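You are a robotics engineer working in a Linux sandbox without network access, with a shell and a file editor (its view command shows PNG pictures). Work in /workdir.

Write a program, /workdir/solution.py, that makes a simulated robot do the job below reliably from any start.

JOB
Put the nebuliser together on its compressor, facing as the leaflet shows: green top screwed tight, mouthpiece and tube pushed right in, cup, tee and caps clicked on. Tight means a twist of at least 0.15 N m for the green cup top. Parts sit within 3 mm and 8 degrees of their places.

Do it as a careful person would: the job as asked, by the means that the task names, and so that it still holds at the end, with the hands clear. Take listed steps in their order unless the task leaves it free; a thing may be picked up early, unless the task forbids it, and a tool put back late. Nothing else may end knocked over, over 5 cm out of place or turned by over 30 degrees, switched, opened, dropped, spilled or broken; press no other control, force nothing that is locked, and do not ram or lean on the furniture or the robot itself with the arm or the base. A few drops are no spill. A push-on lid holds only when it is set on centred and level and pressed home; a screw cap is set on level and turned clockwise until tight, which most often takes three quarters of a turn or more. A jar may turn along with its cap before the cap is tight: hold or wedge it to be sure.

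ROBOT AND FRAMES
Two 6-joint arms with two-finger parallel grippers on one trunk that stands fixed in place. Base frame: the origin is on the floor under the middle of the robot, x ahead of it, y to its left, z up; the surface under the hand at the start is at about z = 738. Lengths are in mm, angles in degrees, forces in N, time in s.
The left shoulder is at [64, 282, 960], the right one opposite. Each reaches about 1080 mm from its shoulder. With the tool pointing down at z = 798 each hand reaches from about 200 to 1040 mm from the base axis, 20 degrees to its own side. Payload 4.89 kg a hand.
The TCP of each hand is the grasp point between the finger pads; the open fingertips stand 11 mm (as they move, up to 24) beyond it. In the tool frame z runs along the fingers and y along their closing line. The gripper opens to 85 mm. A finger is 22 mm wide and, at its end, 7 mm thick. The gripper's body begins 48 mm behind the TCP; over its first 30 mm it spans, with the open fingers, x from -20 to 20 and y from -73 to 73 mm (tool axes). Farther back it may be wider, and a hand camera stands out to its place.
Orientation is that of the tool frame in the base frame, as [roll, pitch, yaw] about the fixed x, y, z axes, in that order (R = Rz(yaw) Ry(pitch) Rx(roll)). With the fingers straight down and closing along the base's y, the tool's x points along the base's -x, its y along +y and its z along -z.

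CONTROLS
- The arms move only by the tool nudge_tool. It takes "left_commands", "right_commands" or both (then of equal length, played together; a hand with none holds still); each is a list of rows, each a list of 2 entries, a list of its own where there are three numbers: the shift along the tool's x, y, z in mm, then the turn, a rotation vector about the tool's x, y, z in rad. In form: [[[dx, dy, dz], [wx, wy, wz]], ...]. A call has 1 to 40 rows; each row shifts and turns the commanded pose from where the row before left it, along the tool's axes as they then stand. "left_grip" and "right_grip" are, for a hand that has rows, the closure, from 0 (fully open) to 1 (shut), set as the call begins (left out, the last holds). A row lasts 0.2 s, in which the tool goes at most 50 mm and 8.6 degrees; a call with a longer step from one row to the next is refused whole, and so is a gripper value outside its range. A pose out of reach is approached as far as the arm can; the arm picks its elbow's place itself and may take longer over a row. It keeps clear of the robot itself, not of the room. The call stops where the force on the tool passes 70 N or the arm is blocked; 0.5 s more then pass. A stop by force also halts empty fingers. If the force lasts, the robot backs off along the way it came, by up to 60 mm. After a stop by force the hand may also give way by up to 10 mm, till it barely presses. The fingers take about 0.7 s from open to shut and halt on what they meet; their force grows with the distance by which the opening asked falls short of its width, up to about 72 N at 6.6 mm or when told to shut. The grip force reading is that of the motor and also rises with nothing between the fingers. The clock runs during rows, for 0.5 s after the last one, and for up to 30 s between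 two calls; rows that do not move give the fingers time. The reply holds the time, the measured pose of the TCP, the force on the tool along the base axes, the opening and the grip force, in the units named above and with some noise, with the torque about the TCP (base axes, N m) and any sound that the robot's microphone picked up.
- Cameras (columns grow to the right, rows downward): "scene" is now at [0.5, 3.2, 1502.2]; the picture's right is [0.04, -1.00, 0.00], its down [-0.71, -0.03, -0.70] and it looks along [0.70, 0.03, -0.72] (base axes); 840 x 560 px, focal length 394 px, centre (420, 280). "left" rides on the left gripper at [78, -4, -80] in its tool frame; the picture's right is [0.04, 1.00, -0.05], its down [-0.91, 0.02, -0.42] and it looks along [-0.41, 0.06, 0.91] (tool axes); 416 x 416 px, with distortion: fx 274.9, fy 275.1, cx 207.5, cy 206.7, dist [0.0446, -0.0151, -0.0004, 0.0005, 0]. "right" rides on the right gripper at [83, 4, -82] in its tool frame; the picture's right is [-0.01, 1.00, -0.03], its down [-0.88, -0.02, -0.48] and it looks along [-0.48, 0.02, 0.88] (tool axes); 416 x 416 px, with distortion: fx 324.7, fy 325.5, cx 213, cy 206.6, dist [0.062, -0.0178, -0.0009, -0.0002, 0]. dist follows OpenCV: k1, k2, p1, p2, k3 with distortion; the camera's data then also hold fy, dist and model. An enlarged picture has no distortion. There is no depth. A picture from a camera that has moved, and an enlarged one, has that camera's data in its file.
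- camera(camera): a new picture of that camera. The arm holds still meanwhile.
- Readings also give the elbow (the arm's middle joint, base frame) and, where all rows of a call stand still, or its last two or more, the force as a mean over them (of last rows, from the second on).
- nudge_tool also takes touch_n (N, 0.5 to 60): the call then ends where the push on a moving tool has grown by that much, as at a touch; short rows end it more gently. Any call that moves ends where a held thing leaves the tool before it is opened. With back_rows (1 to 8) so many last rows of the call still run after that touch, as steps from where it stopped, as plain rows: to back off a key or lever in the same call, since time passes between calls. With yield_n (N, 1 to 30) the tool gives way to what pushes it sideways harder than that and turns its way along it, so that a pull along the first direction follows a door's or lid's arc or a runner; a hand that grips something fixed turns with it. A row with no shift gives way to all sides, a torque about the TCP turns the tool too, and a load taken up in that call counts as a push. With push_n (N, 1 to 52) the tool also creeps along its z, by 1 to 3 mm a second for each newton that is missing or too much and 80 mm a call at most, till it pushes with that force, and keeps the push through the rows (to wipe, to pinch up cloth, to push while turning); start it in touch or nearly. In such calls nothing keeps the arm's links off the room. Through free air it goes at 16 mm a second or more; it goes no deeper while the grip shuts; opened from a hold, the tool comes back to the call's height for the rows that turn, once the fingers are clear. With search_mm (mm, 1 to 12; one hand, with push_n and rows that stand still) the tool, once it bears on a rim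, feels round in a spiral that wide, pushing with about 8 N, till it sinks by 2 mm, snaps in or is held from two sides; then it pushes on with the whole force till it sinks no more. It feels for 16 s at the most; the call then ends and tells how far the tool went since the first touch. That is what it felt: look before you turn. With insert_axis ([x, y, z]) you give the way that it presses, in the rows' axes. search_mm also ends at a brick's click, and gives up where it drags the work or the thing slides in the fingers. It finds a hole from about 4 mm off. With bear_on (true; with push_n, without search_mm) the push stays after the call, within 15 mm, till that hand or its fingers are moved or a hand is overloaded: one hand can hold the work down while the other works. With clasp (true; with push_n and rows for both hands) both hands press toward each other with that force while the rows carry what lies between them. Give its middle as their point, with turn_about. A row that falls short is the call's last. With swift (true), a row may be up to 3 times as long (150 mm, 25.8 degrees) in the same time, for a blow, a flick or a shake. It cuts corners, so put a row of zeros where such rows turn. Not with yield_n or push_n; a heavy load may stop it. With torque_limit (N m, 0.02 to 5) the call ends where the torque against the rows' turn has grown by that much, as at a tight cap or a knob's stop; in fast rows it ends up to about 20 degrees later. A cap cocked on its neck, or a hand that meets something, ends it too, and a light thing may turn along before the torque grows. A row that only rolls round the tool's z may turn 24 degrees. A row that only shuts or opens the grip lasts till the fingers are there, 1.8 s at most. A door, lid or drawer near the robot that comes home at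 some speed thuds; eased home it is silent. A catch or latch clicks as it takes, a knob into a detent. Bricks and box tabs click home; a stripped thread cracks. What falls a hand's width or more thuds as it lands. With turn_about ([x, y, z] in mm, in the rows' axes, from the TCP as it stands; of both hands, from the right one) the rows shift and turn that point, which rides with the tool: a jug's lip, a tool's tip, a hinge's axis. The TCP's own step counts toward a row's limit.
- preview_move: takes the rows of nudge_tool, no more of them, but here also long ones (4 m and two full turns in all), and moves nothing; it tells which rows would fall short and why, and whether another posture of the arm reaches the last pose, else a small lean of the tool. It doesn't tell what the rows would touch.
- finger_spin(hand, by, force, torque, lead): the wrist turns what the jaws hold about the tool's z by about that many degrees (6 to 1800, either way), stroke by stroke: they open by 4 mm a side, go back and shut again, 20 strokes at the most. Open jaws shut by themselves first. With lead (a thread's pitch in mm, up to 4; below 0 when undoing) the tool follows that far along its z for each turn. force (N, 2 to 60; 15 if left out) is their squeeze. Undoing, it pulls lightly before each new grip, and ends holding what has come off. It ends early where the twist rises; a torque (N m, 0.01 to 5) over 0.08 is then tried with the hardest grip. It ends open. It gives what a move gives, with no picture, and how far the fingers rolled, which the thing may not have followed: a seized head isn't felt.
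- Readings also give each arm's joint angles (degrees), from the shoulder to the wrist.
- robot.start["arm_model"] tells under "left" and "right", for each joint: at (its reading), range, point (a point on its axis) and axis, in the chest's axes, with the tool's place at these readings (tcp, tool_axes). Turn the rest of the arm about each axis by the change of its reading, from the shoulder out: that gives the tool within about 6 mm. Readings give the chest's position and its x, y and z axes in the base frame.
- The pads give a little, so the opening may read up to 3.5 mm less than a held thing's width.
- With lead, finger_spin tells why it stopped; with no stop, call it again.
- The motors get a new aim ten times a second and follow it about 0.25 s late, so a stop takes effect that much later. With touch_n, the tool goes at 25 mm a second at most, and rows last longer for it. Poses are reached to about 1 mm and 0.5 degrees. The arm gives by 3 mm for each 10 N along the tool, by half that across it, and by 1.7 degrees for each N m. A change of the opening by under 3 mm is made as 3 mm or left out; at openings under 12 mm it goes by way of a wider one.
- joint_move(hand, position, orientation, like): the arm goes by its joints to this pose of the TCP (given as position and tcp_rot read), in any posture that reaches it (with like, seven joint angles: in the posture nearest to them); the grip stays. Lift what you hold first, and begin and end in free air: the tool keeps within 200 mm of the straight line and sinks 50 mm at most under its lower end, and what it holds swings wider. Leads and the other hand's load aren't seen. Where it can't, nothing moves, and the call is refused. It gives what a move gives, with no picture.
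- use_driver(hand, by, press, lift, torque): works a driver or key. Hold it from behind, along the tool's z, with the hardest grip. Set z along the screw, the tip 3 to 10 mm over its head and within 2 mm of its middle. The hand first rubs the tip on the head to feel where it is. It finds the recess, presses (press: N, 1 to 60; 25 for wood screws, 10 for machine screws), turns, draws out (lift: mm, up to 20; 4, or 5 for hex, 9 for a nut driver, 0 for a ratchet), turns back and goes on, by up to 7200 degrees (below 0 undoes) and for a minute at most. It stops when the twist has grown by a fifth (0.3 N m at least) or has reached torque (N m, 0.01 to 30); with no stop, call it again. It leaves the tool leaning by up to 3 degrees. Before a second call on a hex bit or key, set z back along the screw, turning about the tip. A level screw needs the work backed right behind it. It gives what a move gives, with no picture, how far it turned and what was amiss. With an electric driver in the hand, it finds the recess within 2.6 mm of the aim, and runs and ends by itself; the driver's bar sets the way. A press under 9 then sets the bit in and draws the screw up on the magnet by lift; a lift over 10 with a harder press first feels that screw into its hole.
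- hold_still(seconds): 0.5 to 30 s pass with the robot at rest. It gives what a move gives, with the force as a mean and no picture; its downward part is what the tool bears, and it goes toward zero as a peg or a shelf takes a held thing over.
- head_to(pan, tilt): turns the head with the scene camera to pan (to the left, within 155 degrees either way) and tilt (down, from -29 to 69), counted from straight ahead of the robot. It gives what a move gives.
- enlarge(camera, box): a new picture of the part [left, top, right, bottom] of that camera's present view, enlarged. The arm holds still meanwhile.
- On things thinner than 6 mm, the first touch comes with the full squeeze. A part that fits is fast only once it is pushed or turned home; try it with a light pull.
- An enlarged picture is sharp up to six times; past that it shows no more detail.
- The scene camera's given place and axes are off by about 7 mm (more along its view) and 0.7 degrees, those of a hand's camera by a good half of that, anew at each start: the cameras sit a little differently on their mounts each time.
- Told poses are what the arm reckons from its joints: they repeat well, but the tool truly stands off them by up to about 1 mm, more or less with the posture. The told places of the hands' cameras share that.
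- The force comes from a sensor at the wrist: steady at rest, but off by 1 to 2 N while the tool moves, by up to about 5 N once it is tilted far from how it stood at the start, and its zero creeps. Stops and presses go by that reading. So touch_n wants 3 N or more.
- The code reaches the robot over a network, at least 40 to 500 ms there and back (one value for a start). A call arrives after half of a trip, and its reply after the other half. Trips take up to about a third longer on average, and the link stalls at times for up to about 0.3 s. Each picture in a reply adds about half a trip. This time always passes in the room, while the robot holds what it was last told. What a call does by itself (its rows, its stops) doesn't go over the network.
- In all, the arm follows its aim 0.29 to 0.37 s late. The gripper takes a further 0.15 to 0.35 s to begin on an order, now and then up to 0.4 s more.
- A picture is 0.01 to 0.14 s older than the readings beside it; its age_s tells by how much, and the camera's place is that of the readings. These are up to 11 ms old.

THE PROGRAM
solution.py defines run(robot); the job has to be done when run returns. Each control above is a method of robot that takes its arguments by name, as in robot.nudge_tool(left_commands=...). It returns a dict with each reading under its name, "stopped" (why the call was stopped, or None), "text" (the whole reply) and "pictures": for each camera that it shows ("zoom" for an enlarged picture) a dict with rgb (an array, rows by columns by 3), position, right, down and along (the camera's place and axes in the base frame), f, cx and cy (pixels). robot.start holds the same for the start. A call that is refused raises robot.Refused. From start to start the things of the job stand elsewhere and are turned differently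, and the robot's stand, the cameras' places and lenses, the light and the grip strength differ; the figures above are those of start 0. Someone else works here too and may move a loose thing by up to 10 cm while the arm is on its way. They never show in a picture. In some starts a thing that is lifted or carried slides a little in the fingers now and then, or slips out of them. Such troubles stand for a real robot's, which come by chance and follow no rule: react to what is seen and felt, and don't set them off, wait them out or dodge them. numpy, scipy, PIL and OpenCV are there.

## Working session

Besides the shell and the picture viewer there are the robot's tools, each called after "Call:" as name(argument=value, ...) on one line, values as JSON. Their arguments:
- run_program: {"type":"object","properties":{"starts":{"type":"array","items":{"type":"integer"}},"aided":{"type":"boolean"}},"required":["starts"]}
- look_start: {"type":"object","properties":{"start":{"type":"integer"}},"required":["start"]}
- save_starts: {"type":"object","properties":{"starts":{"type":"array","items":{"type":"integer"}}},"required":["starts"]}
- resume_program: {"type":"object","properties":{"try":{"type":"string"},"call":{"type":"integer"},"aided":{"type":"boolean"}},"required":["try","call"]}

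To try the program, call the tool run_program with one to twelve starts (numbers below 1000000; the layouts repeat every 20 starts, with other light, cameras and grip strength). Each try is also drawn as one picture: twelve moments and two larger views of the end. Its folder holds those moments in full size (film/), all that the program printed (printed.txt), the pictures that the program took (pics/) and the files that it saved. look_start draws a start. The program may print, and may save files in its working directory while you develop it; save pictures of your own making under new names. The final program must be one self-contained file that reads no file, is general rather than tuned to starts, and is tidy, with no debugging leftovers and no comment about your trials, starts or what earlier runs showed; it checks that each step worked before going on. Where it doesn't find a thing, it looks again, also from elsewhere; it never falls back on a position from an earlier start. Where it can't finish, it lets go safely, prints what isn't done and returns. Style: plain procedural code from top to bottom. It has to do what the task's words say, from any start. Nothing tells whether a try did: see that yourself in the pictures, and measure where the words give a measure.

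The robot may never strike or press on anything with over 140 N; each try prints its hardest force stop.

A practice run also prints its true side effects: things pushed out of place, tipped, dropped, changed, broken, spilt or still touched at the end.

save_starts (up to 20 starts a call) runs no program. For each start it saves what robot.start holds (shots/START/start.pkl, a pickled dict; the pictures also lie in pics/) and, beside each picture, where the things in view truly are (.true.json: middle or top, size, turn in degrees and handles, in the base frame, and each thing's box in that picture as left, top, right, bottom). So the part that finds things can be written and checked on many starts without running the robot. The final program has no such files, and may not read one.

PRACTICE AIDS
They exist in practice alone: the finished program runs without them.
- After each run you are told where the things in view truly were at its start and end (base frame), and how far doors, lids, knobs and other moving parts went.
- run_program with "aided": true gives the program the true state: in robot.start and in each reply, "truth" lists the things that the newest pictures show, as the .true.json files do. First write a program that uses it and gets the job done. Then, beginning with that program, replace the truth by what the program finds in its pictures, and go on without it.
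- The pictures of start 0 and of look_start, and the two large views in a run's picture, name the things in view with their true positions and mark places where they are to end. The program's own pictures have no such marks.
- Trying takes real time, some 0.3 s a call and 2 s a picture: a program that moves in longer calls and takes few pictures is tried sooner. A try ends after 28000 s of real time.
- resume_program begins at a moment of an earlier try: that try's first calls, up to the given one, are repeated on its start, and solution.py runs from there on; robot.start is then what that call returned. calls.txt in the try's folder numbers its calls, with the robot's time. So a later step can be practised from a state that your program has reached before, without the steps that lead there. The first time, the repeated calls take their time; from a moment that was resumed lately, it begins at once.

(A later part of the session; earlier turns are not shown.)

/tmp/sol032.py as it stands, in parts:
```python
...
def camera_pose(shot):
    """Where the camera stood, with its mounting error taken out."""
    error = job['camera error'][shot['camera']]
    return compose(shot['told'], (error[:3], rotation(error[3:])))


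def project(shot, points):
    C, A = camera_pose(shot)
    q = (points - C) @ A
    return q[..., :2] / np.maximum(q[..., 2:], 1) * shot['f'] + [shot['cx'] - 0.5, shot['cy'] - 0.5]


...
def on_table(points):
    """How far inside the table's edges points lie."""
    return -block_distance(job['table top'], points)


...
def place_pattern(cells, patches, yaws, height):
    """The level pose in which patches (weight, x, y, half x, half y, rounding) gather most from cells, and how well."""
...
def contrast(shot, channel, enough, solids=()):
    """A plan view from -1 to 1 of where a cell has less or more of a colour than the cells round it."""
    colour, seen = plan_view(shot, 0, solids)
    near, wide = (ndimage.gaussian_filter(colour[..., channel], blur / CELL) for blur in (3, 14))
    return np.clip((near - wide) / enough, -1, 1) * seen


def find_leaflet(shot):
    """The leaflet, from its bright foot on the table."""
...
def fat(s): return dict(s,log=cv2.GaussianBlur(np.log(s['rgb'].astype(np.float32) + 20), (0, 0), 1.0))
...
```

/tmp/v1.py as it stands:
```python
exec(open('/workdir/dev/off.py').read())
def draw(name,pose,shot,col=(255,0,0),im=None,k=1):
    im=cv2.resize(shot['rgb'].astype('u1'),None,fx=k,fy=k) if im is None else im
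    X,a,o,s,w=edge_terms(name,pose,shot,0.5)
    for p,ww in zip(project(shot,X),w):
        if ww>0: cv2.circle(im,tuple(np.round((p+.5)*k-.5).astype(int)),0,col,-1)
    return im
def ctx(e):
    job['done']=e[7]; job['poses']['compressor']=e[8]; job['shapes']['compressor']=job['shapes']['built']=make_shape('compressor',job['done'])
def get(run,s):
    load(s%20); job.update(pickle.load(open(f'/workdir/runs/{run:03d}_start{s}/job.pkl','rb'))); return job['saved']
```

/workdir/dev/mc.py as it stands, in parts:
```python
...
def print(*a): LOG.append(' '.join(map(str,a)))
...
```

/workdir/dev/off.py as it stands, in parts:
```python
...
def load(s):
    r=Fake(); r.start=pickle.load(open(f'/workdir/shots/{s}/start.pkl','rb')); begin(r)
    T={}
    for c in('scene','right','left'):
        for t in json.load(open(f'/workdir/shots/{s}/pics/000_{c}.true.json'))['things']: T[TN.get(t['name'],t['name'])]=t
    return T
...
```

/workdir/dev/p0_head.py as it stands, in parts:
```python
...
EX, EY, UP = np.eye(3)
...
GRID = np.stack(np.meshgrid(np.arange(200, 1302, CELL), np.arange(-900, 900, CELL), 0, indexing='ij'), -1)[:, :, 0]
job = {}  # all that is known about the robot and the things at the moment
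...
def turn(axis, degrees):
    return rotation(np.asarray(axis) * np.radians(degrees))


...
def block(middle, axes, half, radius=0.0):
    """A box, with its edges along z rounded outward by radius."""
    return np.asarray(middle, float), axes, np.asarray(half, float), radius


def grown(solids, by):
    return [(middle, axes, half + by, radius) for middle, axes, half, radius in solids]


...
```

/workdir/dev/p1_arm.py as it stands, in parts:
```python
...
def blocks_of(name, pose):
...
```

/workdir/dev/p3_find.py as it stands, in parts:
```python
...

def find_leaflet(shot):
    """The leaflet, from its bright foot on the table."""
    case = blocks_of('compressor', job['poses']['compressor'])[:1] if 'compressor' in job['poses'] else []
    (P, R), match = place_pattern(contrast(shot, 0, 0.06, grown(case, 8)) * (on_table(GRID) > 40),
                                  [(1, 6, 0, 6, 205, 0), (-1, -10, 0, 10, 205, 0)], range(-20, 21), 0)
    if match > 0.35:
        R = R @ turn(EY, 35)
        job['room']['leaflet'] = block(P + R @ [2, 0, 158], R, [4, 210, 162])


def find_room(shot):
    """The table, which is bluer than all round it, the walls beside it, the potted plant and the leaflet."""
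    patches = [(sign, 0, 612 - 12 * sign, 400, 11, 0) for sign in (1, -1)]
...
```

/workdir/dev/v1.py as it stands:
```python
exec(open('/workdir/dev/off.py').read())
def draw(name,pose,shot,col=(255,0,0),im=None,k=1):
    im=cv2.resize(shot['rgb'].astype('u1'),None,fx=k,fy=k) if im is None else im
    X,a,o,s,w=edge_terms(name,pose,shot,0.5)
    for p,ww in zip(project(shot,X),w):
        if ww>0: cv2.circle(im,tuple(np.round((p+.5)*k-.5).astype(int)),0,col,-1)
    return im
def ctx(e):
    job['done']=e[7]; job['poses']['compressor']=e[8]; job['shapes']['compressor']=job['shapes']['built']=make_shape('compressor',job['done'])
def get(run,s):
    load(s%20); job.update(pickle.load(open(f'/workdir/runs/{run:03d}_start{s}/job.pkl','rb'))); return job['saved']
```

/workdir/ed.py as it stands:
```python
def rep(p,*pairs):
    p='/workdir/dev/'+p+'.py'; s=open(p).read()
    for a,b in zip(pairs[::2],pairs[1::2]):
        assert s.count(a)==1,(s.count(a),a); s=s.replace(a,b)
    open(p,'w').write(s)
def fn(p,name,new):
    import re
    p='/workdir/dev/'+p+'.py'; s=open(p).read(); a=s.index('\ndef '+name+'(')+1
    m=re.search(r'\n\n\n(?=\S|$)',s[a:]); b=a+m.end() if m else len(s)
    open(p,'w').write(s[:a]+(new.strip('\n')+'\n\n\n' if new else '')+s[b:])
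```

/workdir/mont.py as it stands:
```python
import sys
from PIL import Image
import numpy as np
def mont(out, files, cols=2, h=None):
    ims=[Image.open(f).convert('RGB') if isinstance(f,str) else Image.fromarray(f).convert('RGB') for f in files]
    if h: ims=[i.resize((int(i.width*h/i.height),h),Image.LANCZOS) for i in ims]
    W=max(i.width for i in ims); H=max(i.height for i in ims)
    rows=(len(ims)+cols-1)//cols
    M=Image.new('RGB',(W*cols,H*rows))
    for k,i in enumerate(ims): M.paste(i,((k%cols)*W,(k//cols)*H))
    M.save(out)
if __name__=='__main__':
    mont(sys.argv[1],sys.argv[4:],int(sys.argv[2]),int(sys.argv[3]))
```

```bash
cd /workdir && python - <<'E'
import json,glob
for s in [0,1,6,15,16,916,936,901,921]:
    try:
        for t in json.load(open(f'shots/{s}/pics/000_scene.true.json'))['things']:
            if 'leaflet' in t['name']: print(s,t)
    except Exception as e: print(s,e)
E
head -c 1500 runs/034_start256/calls.txt; ls runs/034_start256; cat dev/dbg.py; cat dev/off.py; sed -n '/^def look_from/,/^def /p' dev/p2_fit.py
```

```text
15 {'name': 'nebuliser leaflet', 'centre': [916.0, 142.0, 878.0], 'size': [411.0, 189.0, 260.0], 'yaw': -93.0, 'tilt': 0, 'foot_top_z': [748.0, 1008.0], 'box': [301, 93, 462, 219]}
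901 {'name': 'nebuliser leaflet', 'centre': [910.0, -52.0, 889.0], 'size': [441.0, 202.0, 278.0], 'yaw': -92.0, 'tilt': 0, 'foot_top_z': [750.0, 1028.0], 'box': [362, 128, 503, 231]}
921 {'name': 'nebuliser leaflet', 'centre': [910.0, -52.0, 889.0], 'size': [441.0, 202.0, 278.0], 'yaw': -92.0, 'tilt': 0, 'foot_top_z': [750.0, 1028.0], 'box': [362, 102, 538, 232]}
1 1.2 s head_to
2 1.5 s preview_move
3 1.7 s preview_move
4 3.4 s nudge_tool
5 3.7 s preview_move
6 3.9 s preview_move
7 6.3 s nudge_tool
8 6.6 s camera
9 7.0 s enlarge
10 7.3 s enlarge
11 7.7 s enlarge
12 8.1 s enlarge
13 8.4 s enlarge
14 8.8 s enlarge
15 15.4 s preview_move
16 15.7 s preview_move
17 18.5 s nudge_tool
18 19.5 s nudge_tool
19 19.7 s enlarge
20 22.8 s nudge_tool
21 23.1 s enlarge
22 23.4 s preview_move
23 23.7 s preview_move
24 26.6 s nudge_tool
25 27.6 s nudge_tool
26 27.8 s enlarge
27 28.2 s preview_move
28 28.4 s preview_move
29 31.6 s nudge_tool
30 32.6 s nudge_tool
31 32.8 s enlarge
32 33.2 s preview_move
33 33.5 s preview_move
34 36.7 s nudge_tool
35 37.7 s nudge_tool
36 37.9 s enlarge
37 38.3 s preview_move
38 38.5 s preview_move
39 42.5 s nudge_tool
40 42.8 s preview_move
41 43.0 s preview_move
42 46.5 s nudge_tool
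43 48.3 s nudge_tool
44 48.5 s enlarge
45 51.9 s nudge_tool
46 52.1 s enlarge
47 52.5 s preview_move
48 52.8 s preview_move
49 55.8 s nudge_tool
50 56.8 s nudge_tool
51 57.0 s enlarge
52 57.4 s preview_move
53 57.6 s preview_move
54 60.8 s nudge_tool
55 61.8 s nudge_tool
56 62.1 s enlarge
57 62.5 s preview_move
58 62.7 s preview_move
59 65.7 s nudge_tool
60 66.7 s nudge_tool
61 66.9 s enlarge
62 67.3 s preview_move
63 67.5 s preview_move
64 71.2 s nudge_tool
65 72.1 s camera
66 72.5 s enlarge
67 72.8 s enlarge
68 73.2 s enlarge
69 73.5 s enlarge
70 73.9 s enlarge
71 74.2 s enlarge
72 79.5 s preview_move
73 79.8 s preview_move
74 82.8 s nudgecalls.txt
film
film.png
job.pkl
job_baffle.pkl
job_cap.pkl
job_cover.pkl
job_cup.pkl
job_filter.pkl
job_mouthpiece.pkl
job_tee.pkl
job_top.pkl
job_tube.pkl
log.txt
pics
printed.txt
solution.py
# ---- development only
import sys, pickle, time as _time
np.set_printoptions(precision=2,suppress=True,linewidth=170)
TN={'felt filter':'filter','blue jet baffle':'baffle','filter cover':'cover','orange valve cap':'cap','nebuliser cup':'cup','green cup top':'top','white tee piece':'tee','mouthpiece':'mouthpiece','ribbed tube':'tube','nebuliser compressor':'compressor'}
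STD=('stops so far','left_','right_','time_s','chest','head pan','left joints','right joints')
def extra(r): return ' | '.join(l for l in r['text'].split('\n') if not l.startswith(STD))
def rep(tag,hand,r):
    print(tag,reading(hand,'position'),'F',reading(hand,'wrist_force'),'T',reading(hand,'wrist_torque'),'gap',reading(hand,'finger_gap'),reading(hand,'finger_force'),'::',extra(r))
def dump(fn):
    pickle.dump({k:v for k,v in job.items() if k not in('robot','shapes')},open(fn,'wb'))

_send=send
def send(hand,poses,**o):
    r=_send(hand,poses,**o)
    d=tool_pose(hand)[0]-poses[-1][0]
    if not o and norm(d)>4 and len(poses)>3 and sys._getframe(1).f_code.co_name=='travel': print('OFF',hand,len(poses),d,np.degrees(rotvec(tool_pose(hand)[1]@poses[-1][1].T)),r[hand+'_joint angles'],extra(r))
    return r
def resume(robot,fn):
    import sys; sys.stdout=open('log.txt','w',buffering=1)
    job.update(pickle.load(open(fn,'rb'))); job['robot']=robot; job['clicks due']=0
    job['shapes'] = {name: make_shape(name) for name in [*SECTIONS, 'compressor']}; job['shapes']['built']=make_shape('compressor',job['done'])
    call('hold_still',seconds=.5); job['aim']={h:tool_pose(h) for h in HANDS}

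SAVED=[]
def slim(s): return {k:(np.clip(v,0,255).astype('u1') if k=='rgb' else v) for k,v in s.items() if k!='log'}
def fat(s): return dict(s,log=cv2.GaussianBlur(np.log(s['rgb'].astype(np.float32) + 20), (0, 0), 1.0))
def tilt_yaw(R): return round(angle(R[:,2],UP)),round(np.degrees(np.arctan2(R[1,0],R[0,0])))
def wrap(fn,after):
    f=globals()[fn]
    def g(*a,**k):
        t=_time.process_time(); r=f(*a,**k)
        try: after(r,_time.process_time()-t,*a,**k)
        except Exception as e: print('DBG',fn,repr(e))
        return r
    globals()[fn]=g
def _rec(r,t,name,shots,point,reach):
    print('   rec',name,shots[0]['camera'],len(shots),point.round(),'->',middle_of(name,r[0]).round(1),tilt_yaw(r[0][1]),'%.2f col %.2f %.1fs'%(r[1],colour_share(name,r[0],shots),t))
    if len(shots)>1: SAVED.append(('rec',name,[slim(s) for s in shots],point,reach,r))
wrap('recognise',_rec)
wrap('overview',lambda r,t:SAVED.append(('scene',slim(r))))
wrap('wide_view',lambda r,t,p:SAVED.append(('wide',slim(r))))
def _cal(r,t,shots,sp): print('cal %.2f %.1fs'%(r,t),'%.4f'%job['scale'],job['poses']['compressor'][0],*[job['camera error'][h]*[1,1,1,57,57,57] for h in HANDS]); SAVED.append(('cal',[slim(s) for s in shots]))
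wrap('calibrate',_cal)

def _sv(tag,shots): SAVED.append((tag,job['readings']['time_s'],[slim(s) for s in shots]))
def _rel(name,pose):
    P,R=compose(inverse(seat_of(name)),pose); return '%s ax %s yaw %.1f'%(P.round(1),np.degrees(R[:2,2]).round(1),(np.degrees(np.arctan2(R[1,0],R[0,0]))+90)%180-90)
def _fit(r,t,name,pose,shots,*a,**k):
    import sys; f=sys._getframe(2); who=f.f_code.co_name
    if who[0]=='<' and f.f_back: who=f.f_back.f_code.co_name
    if who in('recognise','<module>'): return
    h=shots[0]['camera']; A=tool_pose(h)[1] if name in SEATS and h!='scene' else np.eye(3)
    print('   fit',who,name,'d',((r[0][0]-pose[0])@A).round(1),np.degrees(rotvec(r[0][1]@pose[1].T)@A).round(1),'%.2f'%r[1],_rel(name,r[0]) if who=='inspect' else '')
    SAVED.append(('fit',who,name,pose,r,[slim(s) for s in shots],job['readings']['time_s'],list(job['done']),job['poses']['compressor'],A))
wrap('fit',_fit)
NC=[0]; TR={}
def truths():
    if 'compressor' not in TR: return ''
    c=TR['compressor']
    return 'comp %s %s '%(c['centre'],c.get('yaw'))+' '.join('%s:%s'%(n,(TR[n].get('yaw',0)-c.get('yaw',0))%360) for n in job['done'] if n in TR and n in('cover','cup','top','tee','mouthpiece'))
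def _call(r,t,c,**k):
    NC[0]+=1
    for x in r.get('truth') or []: TR[TN.get(x['name'],x['name'])]=x
    if c=='nudge_tool' and extra(r).strip(): print('   !',NC[0],extra(r)[:200])
wrap('call',_call)
def _plan(r,t,name,goals,seating):
    if sys._getframe(3).f_code.co_name=='plan_fetching' and sys._getframe(2).f_code.co_name!='plan_fetching': return
    if not r: return print('  plan',name,seating,'none %.1fs'%t)
    h,g,wd,goal=r; ih=compose(inverse(job['poses'][name]),backed(g,-tip_reach(wd)))
    print('  plan',NC[0],name,'seat' if seating else 'transfer',h,'lean %.0f>%.0f'%(lean_of(g[1]),lean_of(goal[1]@ih[1])),'tip',ih[0].round(1),'room %.1f'%room_for(h,name,g,wd+10))
wrap('plan',_plan)
wrap('close_on',lambda r,t,h,n,g,w,*a:print('  grip',n,'%.1f'%(reading(h,'finger_gap')-w),reading(h,'finger_force')))
wrap('advance',lambda r,t,h,g,way,most,b:print('  adv',NC[0],most,'short %.1f F %.1f aside %.1f'%(r,-felt(h)@way,norm(np.cross(felt(h),way)))))
wrap('roll',lambda r,t,h,d,s,**k:print('    roll',d,'T %.2f z %.1f'%(twist(h),tool_pose(h)[0][2]-way_home(h)[0][0][2] if job['held'][h] else 0),felt(h).round(1)))
wrap('brace',lambda r,t,h,p:print('  brace',h,tool_pose(h)[1][:,2]@job['poses']['compressor'][1],felt(h)))
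wrap('hold_against',lambda r,t:[print('      push',((seat_of(n)[0]-compose(tool_pose(OTHER[h]),ih)[0])@seat_of(n)[1]).round(1),(felt(OTHER[h])@seat_of(n)[1]).round(),'brace',((tool_pose(h)[0]-p)@seat_of(n)[1]).round(1),(felt(h)@seat_of(n)[1]).round()) for h,p in job['bracing'].items() for n,ih in [job['held'][OTHER[h]]]])
wrap('put_on',lambda r,t,n:(print('DONE',n,NC[0],job['readings']['time_s'],truths()),dump(f'job_{n}.pkl')))
_run=run
def run(robot):
    import sys; sys.stdout=open('log.txt','w',buffering=1)
    try: _run(robot)
    finally:
        job['saved']=SAVED; dump('job.pkl')
        sys.__stdout__.write(''.join(l for l in open('log.txt') if l.split(':')[0] in SEATS or l.startswith(('Not','The','last'))))
import pickle,json,time,sys
sys.path.insert(0,'/workdir')
from mont import mont
for f in 'p0_head p1_arm p2_fit p3_find p4_hand p5_run dbg'.split(): exec(compile(open(f'/workdir/dev/{f}.py').read(),f,'exec'))
class Fake: pass
def load(s):
    r=Fake(); r.start=pickle.load(open(f'/workdir/shots/{s}/start.pkl','rb')); begin(r)
    T={}
    for c in('scene','right','left'):
        for t in json.load(open(f'/workdir/shots/{s}/pics/000_{c}.true.json'))['things']: T[TN.get(t['name'],t['name'])]=t
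    return T
def yaw_of(R): return np.degrees(np.arctan2(R[1,0],R[0,0]))
def look_from(hand, point, width, yaw, lean, distance, unlike=()):
    """A close-up of point from the clear place nearest to the one asked for, and away from those of other pictures.

    yaw counts from the arm's heading.
    """
    changes = product(range(-125, 126, 25), (0, 10, 20, 35, -15), (0, 60, 130, 200))
    for more_yaw, more_lean, farther in sorted(changes, key=lambda change: np.abs(change) @ [2, 4, 1]):
        pose = viewpoint(hand, point, heading_to(hand, point) + yaw + more_yaw, min(lean + more_lean, 40),
                         distance + farther)
        eye = compose(pose, job['mount'][hand])[0]
        if (all(angle(eye - point, shot['told'][0] - point) > 20 for shot in unlike)
                and not behind(eye, whole_arm(OTHER[hand]), point)
                and clearance(hand, pose, loaded=True) > 20 and route(hand, pose)):
            travel(hand, pose)
            return close_up(hand, point, width)
    raise Setback(f'the {hand} camera gets no view')


def calibrate(shots, spreads):
```

```bash
cd /workdir && python - <<'E'
import json,glob
for s in list(range(20))+list(range(900,939)):
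    for c in ('scene','left','right'):
      try:
        f=[t for t in json.load(open(f'shots/{s}/pics/000_{c}.true.json'))['things'] if 'leaflet' in t['name']]
        if f: t=f[0]; print(s,s%20,c,t['centre'],t['size'],t['yaw'],t['foot_top_z']); break
      except Exception as e: pass
E
cat > /tmp/v39.py <<'E'
exec(open('/workdir/dev/v1.py').read())
S=get(34,256)
for e in S[:40]:
    if e[0]=='rec': print(e[0],e[1],e[3].round(),[ (s['camera'],camera_pose(s)[0].round()) for s in e[2]])
    else: print(e[0])
print(job['room']['leaflet'],job['table'])
sc=[e[1] for e in S if e[0] in('scene','wide')]
cv2.imwrite('/tmp/v39.png',cv2.resize(sc[1]['rgb'][:, :, ::-1],None,fx=.6,fy=.6))
cv2.imwrite('/tmp/v39b.png',cv2.resize(sc[2]['rgb'][:, :, ::-1],None,fx=1.5,fy=1.5))
E
python /tmp/v39.py
```

```text
7 7 scene [946.0, -21.0, 870.0] [395.0, 181.0, 249.0] -83.0 [746.0, 995.0]
15 15 scene [916.0, 142.0, 878.0] [411.0, 189.0, 260.0] -93.0 [748.0, 1008.0]
901 1 scene [910.0, -52.0, 889.0] [441.0, 202.0, 278.0] -92.0 [750.0, 1028.0]
908 8 scene [966.0, -30.0, 864.0] [418.0, 192.0, 264.0] -90.0 [732.0, 996.0]
921 1 scene [910.0, -52.0, 889.0] [441.0, 202.0, 278.0] -92.0 [750.0, 1028.0]
932 12 scene [1025.0, -92.0, 869.0] [404.0, 185.0, 255.0] -93.0 [742.0, 997.0]
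934 14 scene [925.0, 100.0, 875.0] [424.0, 194.0, 268.0] -81.0 [741.0, 1009.0]
935 15 scene [916.0, 142.0, 878.0] [411.0, 189.0, 260.0] -93.0 [748.0, 1008.0]
scene
cal
scene
wide
fit
fit
fit
rec cap [ 677. -244.  741.] [('right', array([ 605., -205.,  929.])), ('right', array([ 645., -320.,  929.]))]
rec top [628. 169. 741.] [('left', array([591., 251., 929.])), ('left', array([551., 127., 929.]))]
rec baffle [848. -43. 741.] [('right', array([769., -17., 929.])), ('right', array([ 830., -123.,  928.]))]
rec tube [ 755. -317.  741.] [('right', array([ 688., -269.,  929.])), ('right', array([ 714., -389.,  929.]))]
rec filter [763. 145. 741.] [('left', array([724., 225., 928.])), ('left', array([689.,  99., 928.]))]
rec tee [605. 290. 741.] [('left', array([576., 321., 944.])), ('left', array([512., 219., 910.]))]
rec mouthpiece [900. 116. 741.] [('left', array([849., 222., 910.])), ('left', array([801.,  57., 910.]))]
rec mouthpiece [1072.  133.  741.] [('left', array([842., 179., 976.])), ('left', array([935., 255., 920.]))]
rec mouthpiece [1023.  128.  741.] [('left', array([876., 239., 928.])), ('left', array([826.,  -1., 976.]))]
rec cup [708.  56. 741.] [('left', array([679., 139., 927.])), ('left', array([626.,  19., 926.]))]
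rec cover [468. -66. 741.] [('right', array([385., -63., 929.])), ('right', array([ 472., -150.,  929.]))]
wide
rec mouthpiece [ 780. -196.  741.] [('right', array([ 706., -159.,  930.])), ('right', array([ 750., -272.,  930.]))]
fit
fit
fit
fit
fit
fit
fit
fit
fit
fit
fit
fit
fit
fit
fit
fit
fit
fit
fit
fit
(array([ 968.14, -102.83,  869.74]), array([[ 0.82,  0.05,  0.57],
       [-0.04,  1.  , -0.03],
       [-0.57,  0.  ,  0.82]]), array([  4., 210., 162.]), 0.0) 741.4581368166655
```

View /tmp/v39.png

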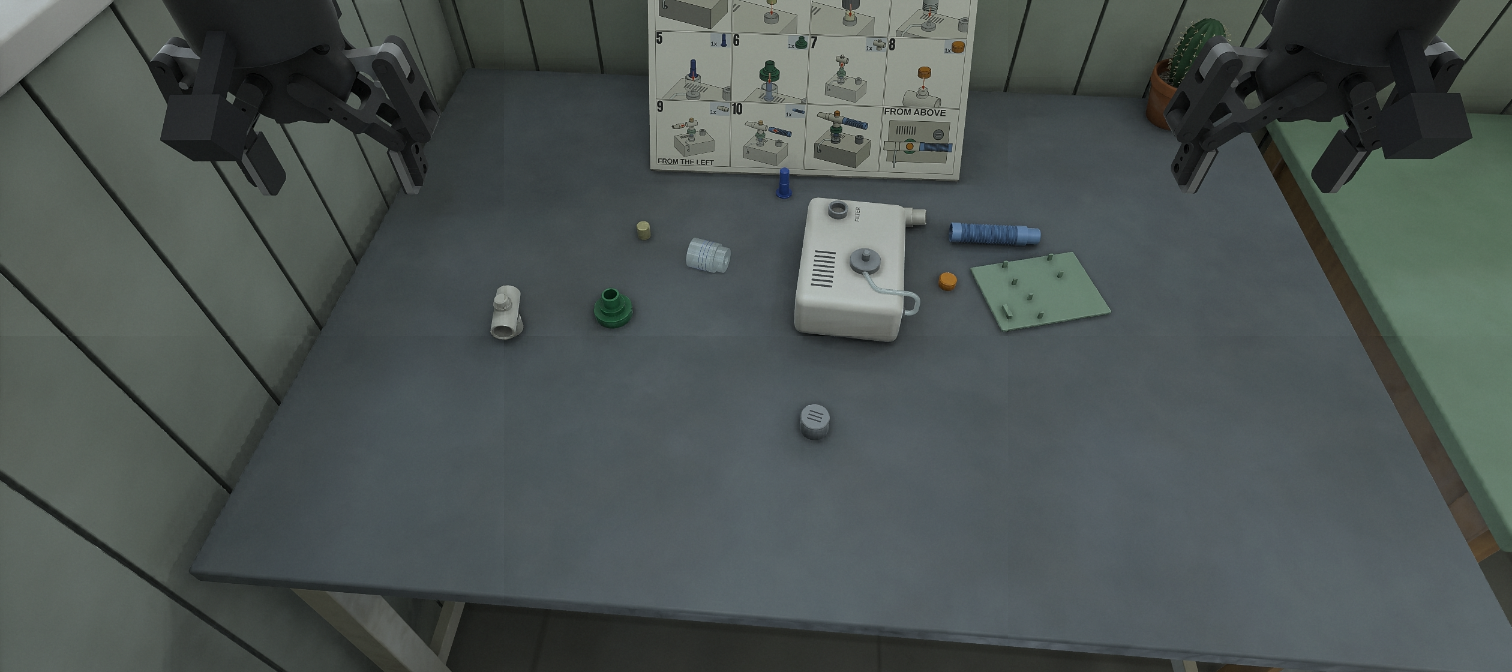

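View /tmp/v39b.png

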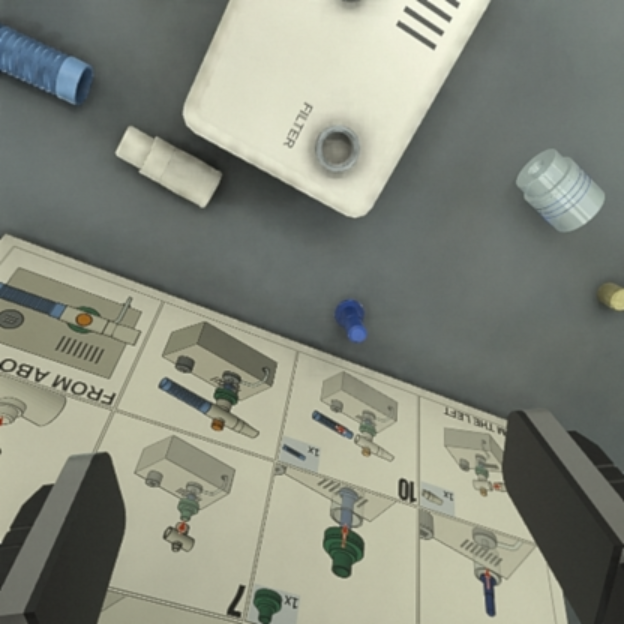

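```bash
cd /workdir && ls -d runs/0{26,28,32,33,34}_* | tr '\n' ' ' && cat > /tmp/v40.py <<'E'
exec(open('/workdir/dev/v1.py').read())
import glob,re
seen={}
for d in sorted(glob.glob('/workdir/runs/03[234]_*')+glob.glob('/workdir/runs/028_*'),reverse=True):
    run,st=map(int,re.findall(r'(\d+)_start(\d+)',d)[0]); seen.setdefault(st%20,(run,st))
ims=[]
for L in sorted(seen):
    run,st=seen[L]; S=get(run,st); job['fussy']=True
    sc=fat([e[1] for e in S if e[0]=='scene'][1])
    c=[e for e in S if e[0]=='fit'][0]; job['poses']={'compressor':c[8]}; job['done']=[]
    old=job['room'].pop('leaflet',None); find_leaflet(sc)
    W=[e[1] for e in S if e[0]=='wide']
    im=sc['rgb'][:,:,::-1].copy()
    for col in((0,0,255),(0,255,0)):
        if 'leaflet' not in job['room']: print(L,'none'); break
        m,A,h,_=job['room']['leaflet']
        X=np.array([m+A@[0,y*h[1],z*h[2]] for y,z in((1,1),(1,-1),(-1,-1),(-1,1))])
        p=project(sc,X); cv2.polylines(im,[p.round().astype(np.int32)],True,col,2)
        if W and col[2]: find_leaflet(fat(W[0]))
    u=int(p[1:3,0].mean()); im=cv2.resize(im[0:440,u-400:u+400],None,fx=.45,fy=.45,interpolation=cv2.INTER_AREA); cv2.putText(im,str(L),(2,16),0,.6,(0,255,255),2); ims.append(im)
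while len(ims)%4: ims.append(ims[0]*0)
cv2.imwrite('/tmp/v40.png',np.vstack([np.hstack(ims[i:i+4]) for i in range(0,len(ims),4)]))
E
python /tmp/v40.py
```

```text
runs/026_start200 runs/026_start201 runs/026_start202 runs/026_start203 runs/026_start204 runs/026_start205 runs/026_start206 runs/026_start207 runs/026_start208 runs/026_start209 runs/026_start210 runs/026_start211 runs/028_start212 runs/028_start213 runs/028_start214 runs/028_start215 runs/028_start216 runs/028_start217 runs/028_start218 runs/028_start219 runs/028_start220 runs/028_start221 runs/028_start222 runs/028_start223 runs/032_start224 runs/032_start225 runs/032_start226 runs/032_start227 runs/032_start228 runs/032_start229 runs/032_start230 runs/032_start231 runs/032_start232 runs/032_start234 runs/032_start237 runs/032_start243 runs/033_start1003 runs/033_start2017 runs/033_start233 runs/033_start235 runs/033_start236 runs/033_start238 runs/033_start239 runs/033_start240 runs/033_start241 runs/033_start242 runs/033_start30010 runs/033_start400019 runs/034_start256 runs/034_start262 runs/034_start5002 runs/034_start5006 runs/034_start5016 runs/034_start5018 runs/034_start70001 runs/034_start70007 runs/034_start70012 runs/034_start810009 runs/034_start810014 runs/034_start810015 
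```

View /tmp/v40.png

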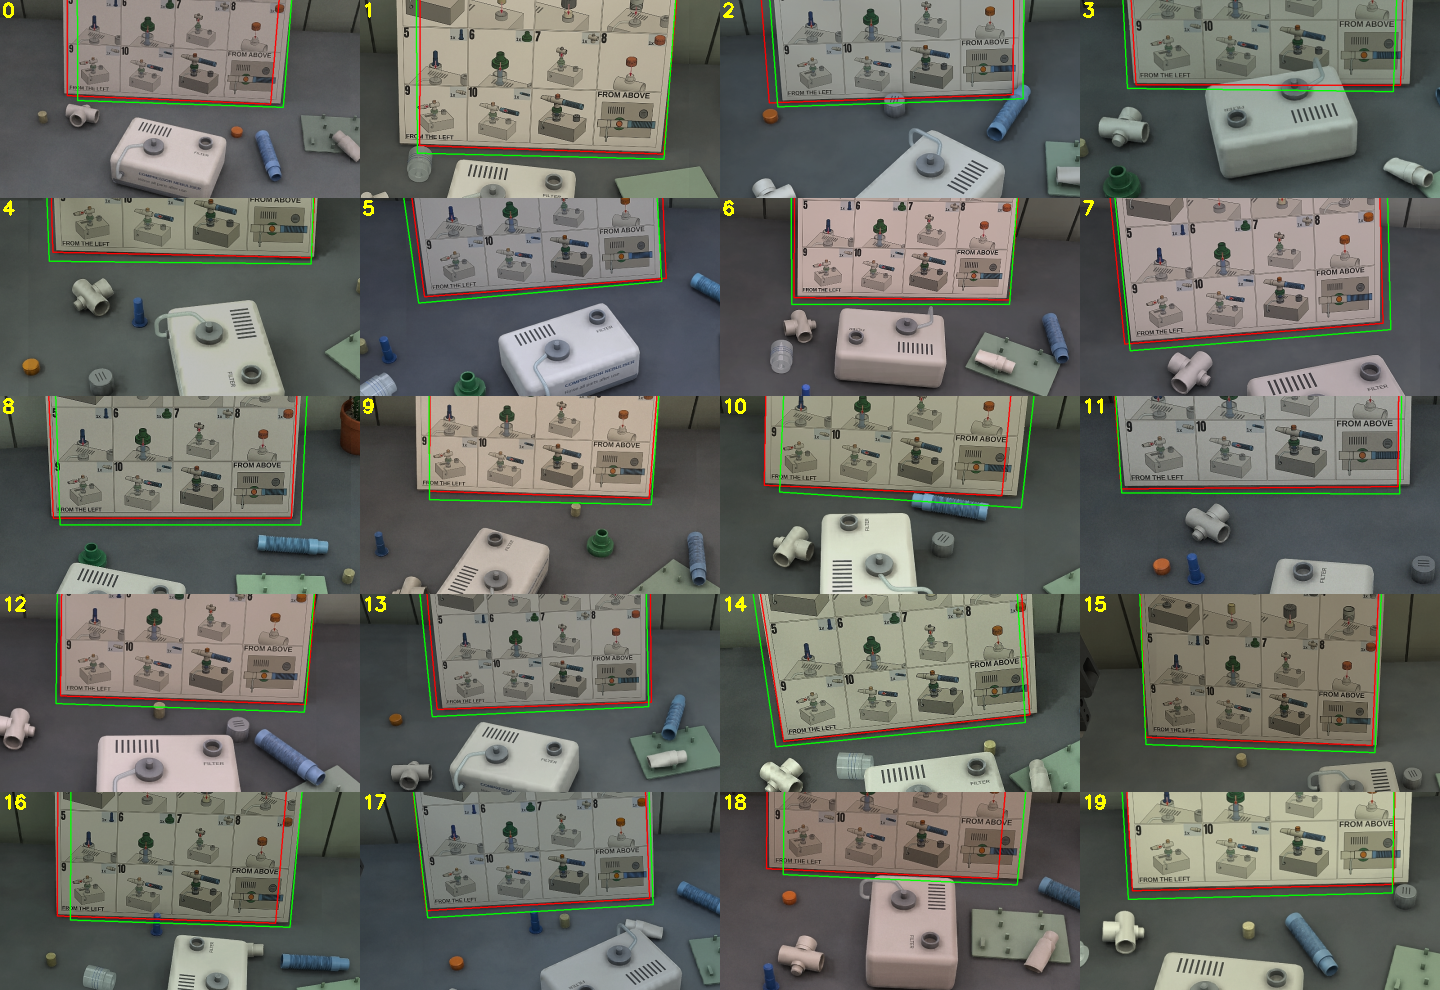

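```bash
cd /workdir && python - <<'E'
exec(open('/workdir/ed.py').read())
fn('p3_find','find_leaflet','''def find_leaflet(shot):
    """The leaflet, from its bright foot on the table; a closer picture, which may miss its ends, shifts it no sideways."""
    case = blocks_of('compressor', job['poses']['compressor'])[:1] if 'compressor' in job['poses'] else []
    patches = [patch for half in (190, 205, 220, 235) for patch in ((1, 6, 0, 6, half, 0), (-1, -10, 0, 10, half, 0))]
    cells = contrast(shot, 0, 0.06, grown(case, 8)) * (on_table(GRID) > 40)
    (P, R), match = place_pattern(cells, patches, range(-20, 21), 0)
    if match > 0.35:
        if 'leaflet' in job['room']:
            P = P + R[:, 1] * ((job['room']['leaflet'][0] - P) @ R[:, 1])
        R = R @ turn(EY, 35)
        job['room']['leaflet'] = block(P + R @ [2, 0, 176], R, [4, 235, 180])
''')
rep('p3_find','''"""The leaflet, from its bright foot on the table; a closer picture, which may miss its ends, shifts it no sideways."""''','''"""The leaflet, from its bright foot on the table; only the first picture, which has both ends, centres it."""''')
E
python /tmp/v40.py
```

```text
(no output)
```

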